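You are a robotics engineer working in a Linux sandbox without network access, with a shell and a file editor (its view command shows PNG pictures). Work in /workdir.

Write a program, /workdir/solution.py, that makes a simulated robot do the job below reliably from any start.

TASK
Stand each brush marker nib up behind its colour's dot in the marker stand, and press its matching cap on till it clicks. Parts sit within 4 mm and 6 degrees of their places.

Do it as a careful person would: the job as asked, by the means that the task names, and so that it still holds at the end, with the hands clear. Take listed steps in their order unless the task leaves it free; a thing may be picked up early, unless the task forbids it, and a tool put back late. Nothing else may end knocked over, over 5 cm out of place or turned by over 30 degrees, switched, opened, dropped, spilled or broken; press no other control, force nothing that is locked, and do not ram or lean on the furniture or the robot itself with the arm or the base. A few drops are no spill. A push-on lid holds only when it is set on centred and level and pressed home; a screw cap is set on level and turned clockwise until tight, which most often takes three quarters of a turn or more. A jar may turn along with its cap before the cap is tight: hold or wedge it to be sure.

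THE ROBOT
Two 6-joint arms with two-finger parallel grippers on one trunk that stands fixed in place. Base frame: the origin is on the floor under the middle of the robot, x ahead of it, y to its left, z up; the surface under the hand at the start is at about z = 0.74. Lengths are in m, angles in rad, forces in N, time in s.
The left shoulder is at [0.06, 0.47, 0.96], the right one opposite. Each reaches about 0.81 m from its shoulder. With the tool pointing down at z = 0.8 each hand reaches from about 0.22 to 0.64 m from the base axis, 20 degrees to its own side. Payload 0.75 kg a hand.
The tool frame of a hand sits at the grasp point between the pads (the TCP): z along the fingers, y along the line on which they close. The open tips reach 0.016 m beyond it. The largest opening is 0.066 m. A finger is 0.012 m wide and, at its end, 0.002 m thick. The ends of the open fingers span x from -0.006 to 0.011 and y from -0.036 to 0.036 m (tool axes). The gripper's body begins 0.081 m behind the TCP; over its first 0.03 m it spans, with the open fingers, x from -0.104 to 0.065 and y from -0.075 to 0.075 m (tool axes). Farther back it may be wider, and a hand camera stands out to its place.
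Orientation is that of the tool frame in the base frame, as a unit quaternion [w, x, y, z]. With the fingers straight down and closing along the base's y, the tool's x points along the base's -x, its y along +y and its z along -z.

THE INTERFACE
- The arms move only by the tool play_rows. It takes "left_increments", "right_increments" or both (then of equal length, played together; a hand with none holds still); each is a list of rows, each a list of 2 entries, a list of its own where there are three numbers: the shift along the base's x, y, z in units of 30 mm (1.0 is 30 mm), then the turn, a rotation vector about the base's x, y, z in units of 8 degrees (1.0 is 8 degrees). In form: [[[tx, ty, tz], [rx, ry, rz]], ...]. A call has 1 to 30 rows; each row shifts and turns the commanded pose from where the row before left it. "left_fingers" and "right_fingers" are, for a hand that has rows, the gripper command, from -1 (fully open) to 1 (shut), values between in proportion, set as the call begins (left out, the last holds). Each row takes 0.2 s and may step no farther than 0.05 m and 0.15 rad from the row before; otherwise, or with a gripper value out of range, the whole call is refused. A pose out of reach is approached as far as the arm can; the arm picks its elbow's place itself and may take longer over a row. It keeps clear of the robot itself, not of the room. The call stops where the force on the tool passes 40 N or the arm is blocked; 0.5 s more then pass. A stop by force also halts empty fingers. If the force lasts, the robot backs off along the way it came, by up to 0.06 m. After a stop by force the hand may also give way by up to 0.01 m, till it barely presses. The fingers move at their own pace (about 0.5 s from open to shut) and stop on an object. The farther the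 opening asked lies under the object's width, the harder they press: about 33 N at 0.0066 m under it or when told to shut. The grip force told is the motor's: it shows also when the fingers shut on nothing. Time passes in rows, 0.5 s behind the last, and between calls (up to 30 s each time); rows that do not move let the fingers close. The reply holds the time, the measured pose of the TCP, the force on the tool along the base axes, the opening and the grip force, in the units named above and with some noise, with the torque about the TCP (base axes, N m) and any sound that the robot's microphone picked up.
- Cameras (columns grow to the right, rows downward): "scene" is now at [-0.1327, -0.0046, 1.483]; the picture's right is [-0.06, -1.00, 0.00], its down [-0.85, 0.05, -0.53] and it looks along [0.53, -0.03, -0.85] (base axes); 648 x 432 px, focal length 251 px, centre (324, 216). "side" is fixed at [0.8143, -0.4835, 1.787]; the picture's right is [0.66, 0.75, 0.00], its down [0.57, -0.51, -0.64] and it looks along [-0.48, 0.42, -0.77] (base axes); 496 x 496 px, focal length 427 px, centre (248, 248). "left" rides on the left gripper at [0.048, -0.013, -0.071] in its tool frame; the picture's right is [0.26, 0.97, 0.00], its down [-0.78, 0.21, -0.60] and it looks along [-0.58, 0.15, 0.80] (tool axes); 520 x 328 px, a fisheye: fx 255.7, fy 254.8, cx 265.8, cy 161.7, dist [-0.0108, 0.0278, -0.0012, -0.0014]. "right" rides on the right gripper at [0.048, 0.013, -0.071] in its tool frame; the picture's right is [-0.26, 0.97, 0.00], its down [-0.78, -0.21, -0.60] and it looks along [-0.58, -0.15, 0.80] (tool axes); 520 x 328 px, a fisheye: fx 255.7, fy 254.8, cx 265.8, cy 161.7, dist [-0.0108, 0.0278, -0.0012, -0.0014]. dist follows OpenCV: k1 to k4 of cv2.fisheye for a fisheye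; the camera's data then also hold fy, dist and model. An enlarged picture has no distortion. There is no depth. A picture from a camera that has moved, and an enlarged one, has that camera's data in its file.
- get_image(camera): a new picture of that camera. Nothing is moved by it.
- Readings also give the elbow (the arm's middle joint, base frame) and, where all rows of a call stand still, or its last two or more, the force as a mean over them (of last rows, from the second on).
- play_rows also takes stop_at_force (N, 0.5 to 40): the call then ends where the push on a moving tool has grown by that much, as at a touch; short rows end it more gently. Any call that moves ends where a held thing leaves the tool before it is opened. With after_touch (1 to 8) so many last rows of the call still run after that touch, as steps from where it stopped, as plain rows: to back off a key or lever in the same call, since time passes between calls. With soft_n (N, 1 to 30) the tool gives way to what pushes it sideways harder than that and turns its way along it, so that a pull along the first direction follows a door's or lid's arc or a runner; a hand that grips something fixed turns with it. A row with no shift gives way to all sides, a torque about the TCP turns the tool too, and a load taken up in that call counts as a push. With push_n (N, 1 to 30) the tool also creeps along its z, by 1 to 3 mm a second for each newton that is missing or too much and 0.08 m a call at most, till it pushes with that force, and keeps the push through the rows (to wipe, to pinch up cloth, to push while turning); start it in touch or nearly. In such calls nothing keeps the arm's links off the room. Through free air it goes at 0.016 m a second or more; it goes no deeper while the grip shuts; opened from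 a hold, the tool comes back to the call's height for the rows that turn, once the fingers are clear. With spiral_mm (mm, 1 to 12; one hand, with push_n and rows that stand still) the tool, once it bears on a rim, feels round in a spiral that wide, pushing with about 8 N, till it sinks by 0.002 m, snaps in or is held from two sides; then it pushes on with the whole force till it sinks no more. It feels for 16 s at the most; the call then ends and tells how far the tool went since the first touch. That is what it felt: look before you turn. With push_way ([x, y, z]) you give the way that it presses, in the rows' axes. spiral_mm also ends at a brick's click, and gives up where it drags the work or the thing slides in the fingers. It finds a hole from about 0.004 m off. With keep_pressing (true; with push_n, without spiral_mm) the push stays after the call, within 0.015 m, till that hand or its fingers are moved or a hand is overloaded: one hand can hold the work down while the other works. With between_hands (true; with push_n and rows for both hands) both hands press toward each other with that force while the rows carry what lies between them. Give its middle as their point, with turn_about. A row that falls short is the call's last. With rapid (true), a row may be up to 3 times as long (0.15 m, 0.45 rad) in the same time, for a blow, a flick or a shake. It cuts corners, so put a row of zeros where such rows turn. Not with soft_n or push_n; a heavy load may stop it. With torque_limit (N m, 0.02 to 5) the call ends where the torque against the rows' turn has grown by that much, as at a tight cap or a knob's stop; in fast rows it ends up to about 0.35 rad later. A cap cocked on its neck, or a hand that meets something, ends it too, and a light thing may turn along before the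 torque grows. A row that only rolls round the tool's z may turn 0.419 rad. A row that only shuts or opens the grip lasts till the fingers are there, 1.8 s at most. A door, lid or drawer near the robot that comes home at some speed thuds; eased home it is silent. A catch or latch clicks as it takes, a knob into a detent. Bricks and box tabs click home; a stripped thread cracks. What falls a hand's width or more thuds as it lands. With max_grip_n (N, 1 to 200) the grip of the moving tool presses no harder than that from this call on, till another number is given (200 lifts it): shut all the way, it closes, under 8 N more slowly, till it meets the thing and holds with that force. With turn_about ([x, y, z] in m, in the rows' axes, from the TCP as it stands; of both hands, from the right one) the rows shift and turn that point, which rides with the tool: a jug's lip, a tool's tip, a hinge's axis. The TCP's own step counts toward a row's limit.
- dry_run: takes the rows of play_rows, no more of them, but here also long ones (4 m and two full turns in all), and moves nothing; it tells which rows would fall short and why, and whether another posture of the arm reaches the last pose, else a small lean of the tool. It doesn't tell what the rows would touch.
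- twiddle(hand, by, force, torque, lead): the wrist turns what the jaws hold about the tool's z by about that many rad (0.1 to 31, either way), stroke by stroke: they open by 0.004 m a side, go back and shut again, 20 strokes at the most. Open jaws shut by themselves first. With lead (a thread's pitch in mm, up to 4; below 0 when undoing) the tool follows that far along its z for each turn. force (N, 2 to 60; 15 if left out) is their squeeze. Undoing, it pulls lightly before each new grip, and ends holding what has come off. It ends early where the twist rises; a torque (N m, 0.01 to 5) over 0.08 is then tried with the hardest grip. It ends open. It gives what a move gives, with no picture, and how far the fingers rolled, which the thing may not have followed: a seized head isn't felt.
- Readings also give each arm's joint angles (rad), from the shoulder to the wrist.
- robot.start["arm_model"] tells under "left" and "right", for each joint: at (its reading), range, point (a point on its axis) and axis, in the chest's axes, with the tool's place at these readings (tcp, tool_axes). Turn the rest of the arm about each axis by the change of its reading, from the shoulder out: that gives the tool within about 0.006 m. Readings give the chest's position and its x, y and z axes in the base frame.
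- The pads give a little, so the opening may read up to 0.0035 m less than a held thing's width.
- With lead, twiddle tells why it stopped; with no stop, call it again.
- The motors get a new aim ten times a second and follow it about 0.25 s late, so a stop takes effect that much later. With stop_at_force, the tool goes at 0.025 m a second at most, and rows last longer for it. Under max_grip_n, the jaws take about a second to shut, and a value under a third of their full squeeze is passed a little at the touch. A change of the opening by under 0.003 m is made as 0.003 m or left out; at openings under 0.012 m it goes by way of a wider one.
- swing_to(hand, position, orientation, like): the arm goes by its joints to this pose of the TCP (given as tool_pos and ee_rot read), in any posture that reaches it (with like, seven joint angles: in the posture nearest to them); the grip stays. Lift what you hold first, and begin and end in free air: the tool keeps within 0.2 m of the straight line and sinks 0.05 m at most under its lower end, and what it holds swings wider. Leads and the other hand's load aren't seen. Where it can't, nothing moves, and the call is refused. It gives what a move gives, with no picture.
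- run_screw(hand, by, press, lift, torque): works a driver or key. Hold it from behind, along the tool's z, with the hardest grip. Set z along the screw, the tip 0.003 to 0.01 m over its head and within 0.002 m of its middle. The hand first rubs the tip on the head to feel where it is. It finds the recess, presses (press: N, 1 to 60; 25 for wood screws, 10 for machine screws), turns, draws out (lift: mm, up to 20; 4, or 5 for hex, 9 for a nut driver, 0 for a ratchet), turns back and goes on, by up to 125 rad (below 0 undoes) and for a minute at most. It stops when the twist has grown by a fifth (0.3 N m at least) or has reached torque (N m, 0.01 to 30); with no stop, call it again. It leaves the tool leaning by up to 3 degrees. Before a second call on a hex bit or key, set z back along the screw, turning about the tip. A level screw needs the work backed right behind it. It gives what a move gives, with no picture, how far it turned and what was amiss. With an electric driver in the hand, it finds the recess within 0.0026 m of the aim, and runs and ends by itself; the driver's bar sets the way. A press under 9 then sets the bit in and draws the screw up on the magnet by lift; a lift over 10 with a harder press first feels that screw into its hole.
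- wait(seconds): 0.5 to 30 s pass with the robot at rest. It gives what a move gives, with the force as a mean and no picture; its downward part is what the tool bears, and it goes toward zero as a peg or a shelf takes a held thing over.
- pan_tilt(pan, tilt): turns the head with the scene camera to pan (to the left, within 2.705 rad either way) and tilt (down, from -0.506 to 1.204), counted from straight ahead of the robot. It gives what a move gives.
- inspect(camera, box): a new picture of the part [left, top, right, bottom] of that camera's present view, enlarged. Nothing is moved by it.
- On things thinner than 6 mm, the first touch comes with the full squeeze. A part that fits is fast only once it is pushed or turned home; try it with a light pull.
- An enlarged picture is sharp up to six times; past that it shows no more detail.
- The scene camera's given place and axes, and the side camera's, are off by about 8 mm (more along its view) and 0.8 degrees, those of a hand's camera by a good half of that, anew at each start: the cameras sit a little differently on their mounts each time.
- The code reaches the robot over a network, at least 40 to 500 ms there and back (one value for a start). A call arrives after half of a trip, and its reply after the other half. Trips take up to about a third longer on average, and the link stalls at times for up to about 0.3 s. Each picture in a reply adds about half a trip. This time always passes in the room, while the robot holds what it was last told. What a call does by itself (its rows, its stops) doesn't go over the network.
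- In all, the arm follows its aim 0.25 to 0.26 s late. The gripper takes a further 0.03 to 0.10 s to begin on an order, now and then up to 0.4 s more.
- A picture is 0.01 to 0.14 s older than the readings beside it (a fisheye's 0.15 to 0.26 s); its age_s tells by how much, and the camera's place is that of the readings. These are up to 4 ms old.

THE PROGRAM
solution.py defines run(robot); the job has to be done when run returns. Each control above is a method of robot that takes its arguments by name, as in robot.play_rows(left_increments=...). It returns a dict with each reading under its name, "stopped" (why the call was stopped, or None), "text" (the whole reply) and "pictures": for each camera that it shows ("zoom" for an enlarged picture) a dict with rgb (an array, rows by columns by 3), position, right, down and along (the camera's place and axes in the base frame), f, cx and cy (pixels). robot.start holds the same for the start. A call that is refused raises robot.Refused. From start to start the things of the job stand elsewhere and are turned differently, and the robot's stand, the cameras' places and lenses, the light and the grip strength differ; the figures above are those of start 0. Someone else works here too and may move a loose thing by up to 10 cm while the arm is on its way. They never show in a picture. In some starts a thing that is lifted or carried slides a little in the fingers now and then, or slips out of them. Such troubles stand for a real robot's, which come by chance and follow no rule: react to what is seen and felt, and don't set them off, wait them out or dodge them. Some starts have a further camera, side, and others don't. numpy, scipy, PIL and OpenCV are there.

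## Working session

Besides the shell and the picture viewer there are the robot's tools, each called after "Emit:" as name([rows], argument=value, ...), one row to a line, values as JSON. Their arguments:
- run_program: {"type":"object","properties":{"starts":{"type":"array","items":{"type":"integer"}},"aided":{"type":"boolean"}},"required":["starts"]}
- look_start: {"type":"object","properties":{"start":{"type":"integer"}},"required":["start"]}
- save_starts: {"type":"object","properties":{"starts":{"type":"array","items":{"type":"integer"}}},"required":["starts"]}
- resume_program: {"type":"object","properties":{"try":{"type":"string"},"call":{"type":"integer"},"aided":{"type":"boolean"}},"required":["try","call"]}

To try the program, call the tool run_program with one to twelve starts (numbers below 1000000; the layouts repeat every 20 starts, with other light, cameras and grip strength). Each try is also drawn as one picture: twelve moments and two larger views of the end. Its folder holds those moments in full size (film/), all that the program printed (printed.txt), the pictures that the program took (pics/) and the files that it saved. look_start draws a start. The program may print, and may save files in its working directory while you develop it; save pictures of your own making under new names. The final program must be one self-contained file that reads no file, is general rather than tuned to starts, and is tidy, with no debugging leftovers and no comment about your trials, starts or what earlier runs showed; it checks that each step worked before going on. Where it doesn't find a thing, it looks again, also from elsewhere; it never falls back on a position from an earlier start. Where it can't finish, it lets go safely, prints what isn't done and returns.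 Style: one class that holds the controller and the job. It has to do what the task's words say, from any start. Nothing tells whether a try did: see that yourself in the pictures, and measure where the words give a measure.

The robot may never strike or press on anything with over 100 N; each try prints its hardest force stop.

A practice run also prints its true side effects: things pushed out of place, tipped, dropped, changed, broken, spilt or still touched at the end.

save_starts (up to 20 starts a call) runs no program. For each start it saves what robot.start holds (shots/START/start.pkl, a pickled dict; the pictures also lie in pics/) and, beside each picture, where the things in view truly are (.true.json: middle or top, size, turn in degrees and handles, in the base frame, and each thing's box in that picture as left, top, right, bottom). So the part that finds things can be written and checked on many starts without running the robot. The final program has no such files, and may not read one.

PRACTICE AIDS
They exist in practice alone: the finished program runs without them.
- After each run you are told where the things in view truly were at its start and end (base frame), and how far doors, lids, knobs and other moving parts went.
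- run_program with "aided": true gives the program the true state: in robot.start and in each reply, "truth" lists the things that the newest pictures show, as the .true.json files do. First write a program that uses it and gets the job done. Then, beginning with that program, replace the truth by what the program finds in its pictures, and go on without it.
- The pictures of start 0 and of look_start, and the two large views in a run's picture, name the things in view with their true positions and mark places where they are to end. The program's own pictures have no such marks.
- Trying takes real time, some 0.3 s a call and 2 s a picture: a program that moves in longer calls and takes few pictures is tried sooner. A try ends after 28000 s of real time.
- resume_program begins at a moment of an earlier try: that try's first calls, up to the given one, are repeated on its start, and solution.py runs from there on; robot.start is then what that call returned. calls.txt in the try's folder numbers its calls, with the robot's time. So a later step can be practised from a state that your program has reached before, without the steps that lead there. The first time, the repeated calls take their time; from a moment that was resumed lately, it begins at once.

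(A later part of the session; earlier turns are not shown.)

```bash
cd /workdir && cat dev/lib.py; cat runs/010_start0/log.txt | cut -c1-220; ls runs/010_start0 runs/010_start0/pics | head -120
```

```text
import glob as _g, pickle, json, sys, time, glob
exec(compile(''.join(open(f).read() for f in sorted(_g.glob('/workdir/dev/p/*.py'))),'/tmp/sol_all.py','exec'))
open('/tmp/sol_all.py','w').write(''.join(open(f).read() for f in sorted(_g.glob('/workdir/dev/p/*.py'))))
from PIL import Image
np.set_printoptions(precision=4,suppress=True,linewidth=200)
def load(f):
    d=json.load(open(f[:-4]+'.json')); d={k:(np.array(v) if isinstance(v,list) else v) for k,v in d.items()}
    d['rgb']=np.array(Image.open(f).convert('RGB')); return d
def sv(a,f='/tmp/a.png'): Image.fromarray(np.clip(a,0,255).astype(np.uint8)).save(f)
def tile(ims,cols,f='/tmp/a.png',scale=1):
    ims=[cv2.resize(np.float32(i),None,fx=scale,fy=scale,interpolation=cv2.INTER_AREA) for i in ims]
    h=max(i.shape[0] for i in ims); w=max(i.shape[1] for i in ims); W=np.zeros((h*((len(ims)+cols-1)//cols),w*min(cols,len(ims)),3))
    for k,i in enumerate(ims): W[h*(k//cols):h*(k//cols)+i.shape[0],w*(k%cols):w*(k%cols)+i.shape[1]]=i if i.ndim==3 else i[...,None]
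    sv(W,f)
def jq(h,d):
    q=np.delete(np.array(d[h+'_joint angles']),2)
    return q*np.array([-1,1,1,-1,1,-1]) if h=='left' else q
def truths(n):
    T={}
    for f in glob.glob(f'/workdir/shots/{n}/pics/*.true.json'):
        for k in [v for v in json.load(open(f)).values() if isinstance(v,list)][0]: T[k['name']]=k
    return T
def unpack(v,bal=1):
    if v is None: return None
    rgb=np.float32(v.rgb)*np.float32(bal); return Record(**{**vars(v),'rgb':rgb,'labels':classify(rgb)})
PAL=np.array([[255,255,0],[255,128,0],[255,0,0],[255,150,200],[150,0,255],[0,0,255],[0,220,220],[0,200,0],[110,80,50],[128,128,128],[0,0,0]])
def outline(v,shape,frame,im=None,col=(255,255,255)):
    im=np.uint8(v.rgb.clip(0,255)).copy() if im is None else im
    for p in shape.parts: cv2.polylines(im,[np.int32(hull(v,placed(frame,p))[1]*16)],True,col,1,cv2.LINE_AA,4)
    return im
misfit 0.9971685094499495 124
stock cpu 2.7655341990000006
yellow marker (array([ 7.7, 17.2, -6.8]), 0)
orange marker (array([  7.8, -16.7,  -5.9]), 0)
red marker (array([ 2.8, 15.7, -4.2]), 0)
pink marker (array([  2.6, -13.6,  -0.5]), 0)
purple marker (array([  6.6, -16.5,  -5.6]), 0)
blue marker (array([ 0.5, 14.9, -2.3]), 0)
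teal marker (array([  7.2, -17. ,  -6.3]), 0)
green marker (array([ 0.8, 15.3, -1.9]), 0)
yellow cap (array([ 1.6,  0.4, -2.1]), 0)
orange cap (array([-0.6,  0.4,  0. ]), 1)
red cap (array([ 1.3, -0.8, -0.2]), 1)
pink cap (array([-0.3,  0.1,  0.4]), 1)
purple cap (array([-0.3,  0.4, -0.1]), 1)
blue cap (array([ 0.7, -0.6,  0.2]), 1)
teal cap (array([-1.1,  0.2,  0.4]), 1)
green cap (array([ 332.7, -207.3,  765.6]), 1)
124 PLAN red marker left lean 0 cam below s 92 side 0 cost 2.2  cpu 0.1
133  m7 red marker loose d [-1.5  1.1  5.8] turn 0.1 tilt 90.0 like [38] sh [61] doubt [0.2 0.5 0.7] err [0.4 3.  2.7] 90
135  settle [-0.2 -0.2 -0.3] 1s
138  settle [ 0.1 -0.9  0.1] 3s
142 lifted tcp [443.5 228.9 812.3] F [-0.1, 0.3, -3.1] gap 0.0 23.3 true [452.7 255.2 754.3] 90 [748.3 760.3] in hand [26.8  8.5 57.8]
151 hover tcp [464.4  51.6 900.5] F [-1.1, 2.6, 2.8] gap 0.0 23.2 true [452.7 255.2 754.3] 90 [748.3 760.3] in hand [143.3 192.  -74.3]
151  m8 red marker held d [ 0. -0. -0.] turn 0.0 tilt 0.2 like [0 0 0] sh [0 0 0] doubt [9.8 3.8 3.1] err [  30.5 -214.2  115.2] 90
155  settle [ 0.1  0.4 -0.4] 4s
155 low tcp [464.8  51.6 893. ] F [0.8, -1.7, -1.4] gap 0.0 23.0 true [452.7 255.2 754.3] 90 [748.3 760.3] in hand [135.7 192.3 -73.6]
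155  m9 red marker held d [-0.  0.  0.] turn 0.0 tilt 0.1 like [0 0 0] sh [0 0 0] doubt [9.8 3.7 3.1] err [  30.8 -214.1  107.6] 90
158  settle [-0.5 -0.5  0.4] 4s
158 low tcp [464.3  51.3 892.7] F [-2.0, 4.0, 2.5] gap 0.0 23.8 true [452.7 255.2 754.3] 90 [748.3 760.3] in hand [134.4 193.2 -74.1]
160 in [ 1.6  1.7 27.3] tcp [466.2  52.3 886.7] F [-1.3, 4.2, 2.3] gap 0.0 22.6 true [452.7 255.2 754.3] 90 [748.3 760.3] in hand [130.3 191.4 -72.5]
162 in [ 2.1 -0.5 20.8] tcp [466.6  50.5 880.2] F [-2.2, 3.6, 2.7] gap 0.0 23.7 true [452.7 255.2 754.3] 90 [748.3 760.3] in hand [123.  193.  -74.2]
164 in [0.7 0.7 9.5] tcp [465.1  51.6 868.9] F [-0.4, 1.5, 1.6] gap 0.0 23.5 true [452.7 255.2 754.3] 90 [748.3 760.3] in hand [112.3 191.7 -73.4]
165 open tcp [465.1  51.6 868.9] F [-1.1, 1.2, 2.5] gap 0.025 0.1 true [452.7 255.2 754.3] 90 [748.3 760.3] in hand [112.6 191.5 -73.4]
178  m10 red marker home d [-0.  0.  0.] turn 0.0 tilt 0.0 like [0 0 0] sh [0 0 0] doubt [0.9 0.9 4. ] err [  30.6 -214.7   74. ] 90
in stand [-54.  12. -30.]
178 PLAN pink marker right lean 20 cam below s 92 side 0 cost 0.7  cpu 0.2
184  m17 pink marker loose d [-0.  -1.6  3. ] turn 0.0 tilt 89.9 like [49] sh [61] doubt [0.2 0.2 0.7] err [ 0.5 -1.   3.7] 90
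187  settle [0.8 0.5 0.5] 3s
196  settle [1.2 0.  1.2] 9s
200 lifted tcp [ 394.8 -263.1  803.1] F [-0.8, -0.4, -2.7] gap 0.0127 33.1 true [ 395.7 -293.8  788.3] 90 [781.3 794.3] in hand [23.9  1.3 24.3]
206 hover tcp [483.5  -8.  902.4] F [-4.3, -1.7, 1.2] gap 0.0127 32.8 true [487.7   7.2 871.3] 0 [805.3 937.3] in hand [23.7 -0.9 25.5]
206  m18 pink marker held d [-3.2 -2.2  4.4] turn 0.1 tilt 0.1 like [65 89 48] sh [72 83 46] doubt [0.1 0.1 0.1] err [-0.1  0.6  0.1] 0
208  settle [-0.5  0.2 -0.6] 2s
208 low tcp [479.8 -11.1 892.6] F [0.6, 1.1, 1.7] gap 0.0127 33.4 true [483.7   3.2 861.3] 0 [795.3 927.3] in hand [24.2 -0.8 24.7]
208  m19 pink marker held d [ 0.8  0.  -0.4] turn 0.1 tilt 0.3 like [67 87 53] sh [66 80 45] doubt [0.1 0.1 0.1] err [-0.1  0.9 -0.2] 0
214  settle [ 0.2 -0.4 -1. ] 5s
214 low tcp [480.2 -11.5 891.7] F [2.4, 1.1, -0.8] gap 0.0127 32.7 true [484.7   3.2 860.3] 0 [794.3 927.3] in hand [24.3 -1.1 25. ]
215 in [ 0.1  0.5 24.8] tcp [480.4 -10.  884.6] F [-3.5, -2.5, 1.3] gap 0.0127 33.2 true [484.7   4.2 853.3] 0 [787.3 919.3] in hand [24.2 -1.2 24.6]
217 in [-0.6 -0.2 17.5] tcp [480.1 -10.8 877.3] F [0.9, -0.3, 1.8] gap 0.0127 32.9 true [483.7   4.2 846.3] 0 [780.3 912.3] in hand [23.8 -0.3 25.1]
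219 in [-1.2 -0.1  6.7] tcp [479.8 -10.4 866.5] F [-1.8, -3.0, 1.7] gap 0.0127 32.8 true [483.7   4.2 835.3] 0 [769.3 901.3] in hand [24.  -0.8 25. ]
221 open tcp [480.3 -10.2 867.6] F [-1.4, -0.7, 2.0] gap 0.0247 0.1 true [484.7   4.2 826.3] 0 [760.3 892.3] in hand [33.6 -1.4 28.2]
227  m20 pink marker home d [ 0.4 -0.3 -2.2] turn 0.4 tilt 0.4 like [38 51 47] sh [63 64 59] doubt [0.1 0.1 0.1] err [ 0.4  0.3 -0.2] 0
in stand [-18.4  11.6 -32.2]
227 PLAN red cap right lean 54 cam above s 24 side 310 cost 0.4  cpu 0.2
235  m25 red cap loose d [-0.5 -1.4 -3.4] turn 0.3 tilt 0.4 like [81] sh [65] doubt [0.2 0.1 0.7] err [ 0.1 -1.8 -2.7] 0
236  settle [-0.3 -0.1 -0.6] 1s
238  settle [0.5 0.6 0.4] 2s
242 lifted tcp [ 338.4 -368.2  810.2] F [2.5, -0.1, -1.7] gap 0.0143 33.4 true [ 333.7 -363.8  802.3] 0 [785.3 820.3] in hand [ 0.5 -0.7 10.1]
248 hover tcp [484.2  35.2 932. ] F [0.8, 0.5, 0.5] gap 0.0143 32.9 true [485.7  38.2 924.3] 1 [907.3 942.3] in hand [-2.1  1.2  8. ]
248  m26 red cap held d [ 1.1  0.8 -3.7] turn 0.2 tilt 0.6 like [39 79  1] sh [35 46 48] doubt [0.2 0.1 0.1] err [-0.3  0.7  0.2] 1
252  settle [-0.4 -0.2  0.6] 4s
255 on [-0.4  1.2 21.2] tcp [481.8  38.  913.5] F [-2.5, -2.9, 0.4] gap 0.0143 32.9 true [482.7  42.2 907.3] 0 [889.3 924.3] in hand [-0.2  0.6  7.5]
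256 on [ 1.7  2.2 22.1] tcp [483.6  38.9 914.3] F [1.4, 0.1, 1.9] gap 0.0143 32.7 true [484.7  43.2 907.3] 1 [889.3 925.3] in hand [-0.6  0.7  8.2]
258 on [ 1.   1.2 11.1] tcp [483.   37.9 903.4] F [0.4, -0.5, 0.2] gap 0.0143 33.0 true [483.7  42.2 896.3] 1 [878.3 913.3] in hand [-0.7  0.3  8.2]
260 on [1.3 1.3 5. ] tcp [483.3  38.1 897.2] F [-0.6, -0.4, 1.0] gap 0.0143 32.8 true [484.7  42.2 890.3] 1 [873.3 908.3] in hand [-0.7  1.1  8.1]
262 press 3 [ -2.3  -2.  -11. ] tcp [480.2  35.4 881.4] F [0.6, 1.3, 1.1] gap 0.0143 33.1 true [481.7  39.2 874.3] 1 [857.3 892.3] in hand [-0.8  1.3  8. ]
     defl [ 0.  -3.9  1.8 -5.1 -1.3  6.3] tau [ 2.7 -8.1 -6.8  1.9 -2.6 -0.1] []
264 press 6 [ -5.9  -6.4 -26. ] tcp [477.1  31.6 866.5] F [-4.3, -4.7, 0.5] gap 0.0143 32.8 true [477.7  35.2 859.3] 3 [841.3 877.3] in hand [-0.9  0.6  7.9]
     defl [ 0.  -5.7  3.6 -5.2 -5.6  7.6] tau [ 2.4  2.7 12.  -0.4 10.7 -0.2] []
265 press 9 [ -8.7  -9.4 -38. ] tcp [474.7  29.1 854.5] F [-3.6, -2.7, 2.7] gap 0.0143 33.1 true [475.7  32.2 847.3] 4 [829.3 866.3] in hand [-1.1  1.1  7.7]
     defl [  0.   -8.6  14.4  -7.3 -10.9   7.9] tau [  6.9 -12.3   0.6   2.2   6.8   0. ] []
267 press 12 [ -8.5 -14.1 -48.1] tcp [475.   24.9 844.4] F [1.5, -1.1, 3.2] gap 0.0143 32.7 true [475.7  28.2 837.3] 6 [818.3 855.3] in hand [-0.8  0.8  7.7]
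     defl [ 2.  -0.4  9.2 -3.4  1.7  8.2] tau [-11.  -20.9 -12.1  -1.2  -2.7  -0.8] []
269 press 15 [ -7.1 -20.9 -59.7] tcp [476.6  18.6 832.8] F [0.5, -1.7, 3.3] gap 0.0143 33.7 true [477.7  22.2 825.3] 7 [807.3 844.3] in hand [-0.5  1.3  8.3]
     defl [ 9.   2.7  9.  -2.5  7.4 10.5] tau [ -8.4 -20.2  -9.9  -1.   -0.7  -1. ] []
270 press 18 [ -6.2 -25.2 -66.7] tcp [477.7  14.6 825.9] F [5.9, 4.0, 4.8] gap 0.0143 33.2 true [477.7  18.2 818.3] 8 [800.3 837.3] in hand [-0.5  0.2  8.3]
     defl [14.   8.9 15.8 -5.6 10.1  8.9] tau [-10.7 -39.8 -33.9   1.1 -14.9  -1.1] []
272 press 21 [ -6.  -25.2 -69.1] tcp [477.9  14.7 823.5] F [4.3, 3.6, 9.5] gap 0.0143 33.1 true [477.7  18.2 815.3] 8 [797.3 834.3] in hand [-0.9  0.1  8.8]
     defl [ 14.   19.   26.6 -12.7  17.8  11.2] tau [ -4.5 -69.1 -48.2   6.3 -15.6  -1.3] []
274 press 24 [ -6.8 -26.1 -74.9] tcp [477.3  13.9 817.7] F [8.9, 4.6, 14.1] gap 0.0143 33.0 true [477.7  17.2 810.3] 6 [792.3 828.3] in hand [-0.6  0.7  8. ]
     defl [ 14.   23.2  39.4 -17.8  21.5   9.5] tau [ -23.6 -105.5  -75.3    4.3  -27.4   -0.9] []
275 press 27 [ -6.5 -27.4 -75.1] tcp [477.6  12.7 817.5] F [7.9, 4.4, 18.8] gap 0.0143 33.3 true [477.7  16.2 810.3] 5 [792.3 828.3] in hand [-0.3  0.4  7.9]
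     defl [ 16.   38.3  48.2 -24.9  23.2  13.8] tau [ -19.  -133.7  -89.2    8.6  -27.4   -1.1] []
282 open tcp [481.1  35.1 874.6] F [3.1, 3.4, -1.8] gap 0.0252 0.0 true [494.7  44.2 799.3] 88 [789.3 810.3] in hand [-34.6  14.3  67.3]
290  m27 red cap home d [0. 0. 0.] turn 0.0 tilt 0.0 like [0 0 0] sh [0 0 0] doubt [3. 3. 4.] err [-11.4  -3.7  85.5] 88
290 PLAN pink cap left lean 70 cam above s 24 side 270 cost 0.8  cpu 0.2
296  m32 pink cap loose d [ 2.   0.9 -1.9] turn 0.1 tilt 0.1 like [93] sh [93] doubt [0.1 0.1 0.7] err [ 1.5  1.  -1.4] 0
297  settle [-0.6  0.  -0.2] 1s
299  settle [-0.7  0.1 -0.3] 2s
303 lifted tcp [320.8 273.  811.9] F [-0.6, 0.2, -2.5] gap 0.0143 33.0 true [321.7 276.2 802.3] 0 [784.3 819.3] in hand [-0.3  0.9 10.1]
313 hover tcp [484.8   8.9 926.3] F [-4.4, 3.9, -1.3] gap 0.0143 32.7 true [484.7   5.2 917.3] 0 [900.3 935.3] in hand [0.3 1.1 9.6]
313  m33 pink cap held d [-0.5 -1.7 -0.4] turn 1.4 tilt 1.4 like [32 64 75] sh [27 22 46] doubt [0.1 0.1 0.1] err [ 0.8  1.5 -2.4] 0
316  settle [0.5 0.4 0.6] 3s
318 on [-0.3 -1.6 23.2] tcp [483.2   5.4 917.1] F [2.1, -1.1, 0.9] gap 0.0143 32.7 true [483.7   1.2 907.3] 2 [889.3 925.3] in hand [ 0.2  0.6 10.6]
321 on [-1.2  1.2 10. ] tcp [482.4   7.9 903.9] F [-4.8, 4.5, -0.9] gap 0.0143 32.8 true [483.7   4.2 895.3] 2 [877.3 912.3] in hand [ 0.5 -0.3  9.4]
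322 on [ 0.9 -0.4  8. ] tcp [484.3   6.5 901.9] F [1.6, -1.3, 1.5] gap 0.0143 32.7 true [484.7   2.2 893.3] 2 [875.3 911.3] in hand [0.7 0.7 9.6]
323 on [0.3 0.7 0.6] tcp [483.7   7.4 894.5] F [-1.4, 1.5, 1.1] gap 0.0143 32.7 true [484.7   3.2 886.3] 2 [868.3 903.3] in hand [1.  0.2 9.2]
326 press 3 [-0.1  0.2 -0.8] tcp [483.3   7.  893.1] F [1.6, -1.0, 7.1] gap 0.0143 32.9 true [483.7   3.2 884.3] 2 [866.3 901.3] in hand [0.3 0.7 9.6]
     defl [ 0.  11.5  9.3  6.6  4.6 -9.1] tau [  3.6 -45.3 -29.   -1.4  -7.4  -0.4] []
327 press 6 [-0.7  0.2 -0.9] tcp [482.8   7.  893.1] F [0.5, 0.0, 12.7] gap 0.0143 33.0 true [483.7   3.2 883.3] 2 [866.3 901.3] in hand [ 0.1  0.1 10.5]
     defl [  0.   26.   17.7  12.3   7.2 -12.2] tau [  1.6 -79.2 -45.7  -3.6  -7.5   0.5] []
329   ! {'heard': 'snap'}
329 press 9 [-0.5  0.8 -2.7] tcp [483.    7.6 891.2] F [3.5, -3.3, 18.4] gap 0.0143 32.9 true [483.7   3.2 882.3] 1 [865.3 900.3] in hand [0.9 0.5 9.9]
     defl [ -0.   43.5  14.   13.9  22.7 -12.2] tau [   2.1 -118.2  -76.3   -5.8  -19.6    0.2] []
331 press 12 [-0.9  0.9 -2.3] tcp [482.7   7.6 891.6] F [-3.2, 3.7, 21.6] gap 0.0143 33.1 true [482.7   4.2 882.3] 0 [865.3 900.3] in hand [-0.3  0.9  9.8]
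     defl [ -0.   53.   34.3  17.5  14.3 -12.3] tau [   1.1 -133.   -68.    -6.3   -4.8   -0.3] []
332 press 15 [-1.9  2.5 -6.2] tcp [481.8   8.9 887.8] F [2.5, -2.1, 24.8] gap 0.0146 33.5 true [482.7   5.2 882.3] 1 [865.3 900.3] in hand [1.6 0.1 6.5]
     defl [  0.   64.5  37.6  19.2  17.9 -14.4] tau [   2.6 -158.   -96.3   -7.4  -20.9    0.3] []
334 press 18 [ -4.2   5.6 -18. ] tcp [479.9  11.6 876. ] F [2.5, -3.2, 25.9] gap 0.0146 33.2 true [480.7   8.2 882.3] 3 [864.3 900.3] in hand [ 5.4  0.1 -4.8]
     defl [  0.   66.   36.   19.8  22.5 -16.5] tau [  -1.8 -165.1 -100.9   -8.8  -22.     0.2] []
336 press 21 [ -4.2   9.3 -27.8] tcp [480.2  14.8 866.3] F [-0.5, 1.3, 25.5] gap 0.0122 32.9 true [481.7   9.2 882.3] 3 [865.3 900.3] in hand [ 10.6   0.2 -13.4]
     defl [ -3.   65.5  44.3  19.4  23.1 -16.6] tau [   3.8 -160.6  -89.4   -6.2  -14.1    0. ] []
337 press 24 [ -4.3  10.7 -30.3] tcp [480.2  15.9 863.8] F [-2.6, 3.1, 28.3] gap 0.012 32.7 true [481.7  10.2 882.3] 4 [864.3 900.3] in hand [ 11.3   0.2 -15.8]
     defl [ -3.   73.9  57.6  18.1  20.7 -16.6] tau [   1.1 -176.4  -93.5   -7.3  -11.     0.8] []
339 press 27 [ -6.6  18.5 -51.6] tcp [478.5  22.8 842.5] F [4.4, -2.9, 23.4] gap 0.012 33.6 true [481.7  10.2 882.3] 4 [864.3 900.3] in hand [ 23.6   1.3 -34.7]
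     defl [ -7.   67.4  41.   14.7  36.2 -14.7] tau [   8.4 -154.2  -96.4   -5.8  -24.5   -0.2] []
345 open tcp [484.4  11.  876.1] F [2.8, -2.0, -2.2] gap 0.0252 0.0 true [482.7   3.2 883.3] 0 [865.3 900.3] in hand [ 9.1  3.7 -4.3]
353  m34 pink cap home d [-0.3  0.1  0.6] turn 0.2 tilt 0.2 like [65 76 75] sh [67 75 72] doubt [0.1 0.2 0.1] err [ 1.7  0.7 -0.1] 0
runs/010_start0:
calls.txt
film
film.png
log.txt
m
pics
printed.txt
solution.py

runs/010_start0/pics:
000_left.json
000_left.png
000_right.json
000_right.png
000_scene.json
000_scene.png
000_side.json
000_side.png
004_zoom.json
004_zoom.png
005_zoom.json
005_zoom.png
007_zoom.json
007_zoom.png
010_zoom.json
010_zoom.png
012_zoom.json
012_zoom.png
015_zoom.json
015_zoom.png
017_zoom.json
017_zoom.png
020_zoom.json
020_zoom.png
024_zoom.json
024_zoom.png
027_zoom.json
027_zoom.png
029_zoom.json
029_zoom.png
032_zoom.json
032_zoom.png
034_zoom.json
034_zoom.png
037_zoom.json
037_zoom.png
041_zoom.json
041_zoom.png
044_zoom.json
044_zoom.png
047_zoom.json
047_zoom.png
049_zoom.json
049_zoom.png
053_zoom.json
053_zoom.png
055_zoom.json
055_zoom.png
058_zoom.json
058_zoom.png
060_zoom.json
060_zoom.png
063_zoom.json
063_zoom.png
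065_zoom.json
065_zoom.png
068_zoom.json
068_zoom.png
070_zoom.json
070_zoom.png
074_zoom.json
074_zoom.png
075_zoom.json
075_zoom.png
076_zoom.json
076_zoom.png
077_zoom.json
077_zoom.png
081_zoom.json
081_zoom.png
089_left.json
089_left.png
093_left.json
093_left.png
094_zoom.json
094_zoom.png
095_zoom.json
095_zoom.png
096_zoom.json
096_zoom.png
100_zoom.json
100_zoom.png
101_zoom.json
101_zoom.png
102_zoom.json
102_zoom.png
115_zoom.json
115_zoom.png
116_zoom.json
116_zoom.png
117_zoom.json
117_zoom.png
118_zoom.json
118_zoom.png
122_zoom.json
122_zoom.png
136_right.json
136_right.png
140_right.json
140_right.png
141_zoom.json
141_zoom.png
142_zoom.json
142_zoom.png
143_zoom.json
143_zoom.png
145_zoom.json
145_zoom.png
146_zoom.json
```

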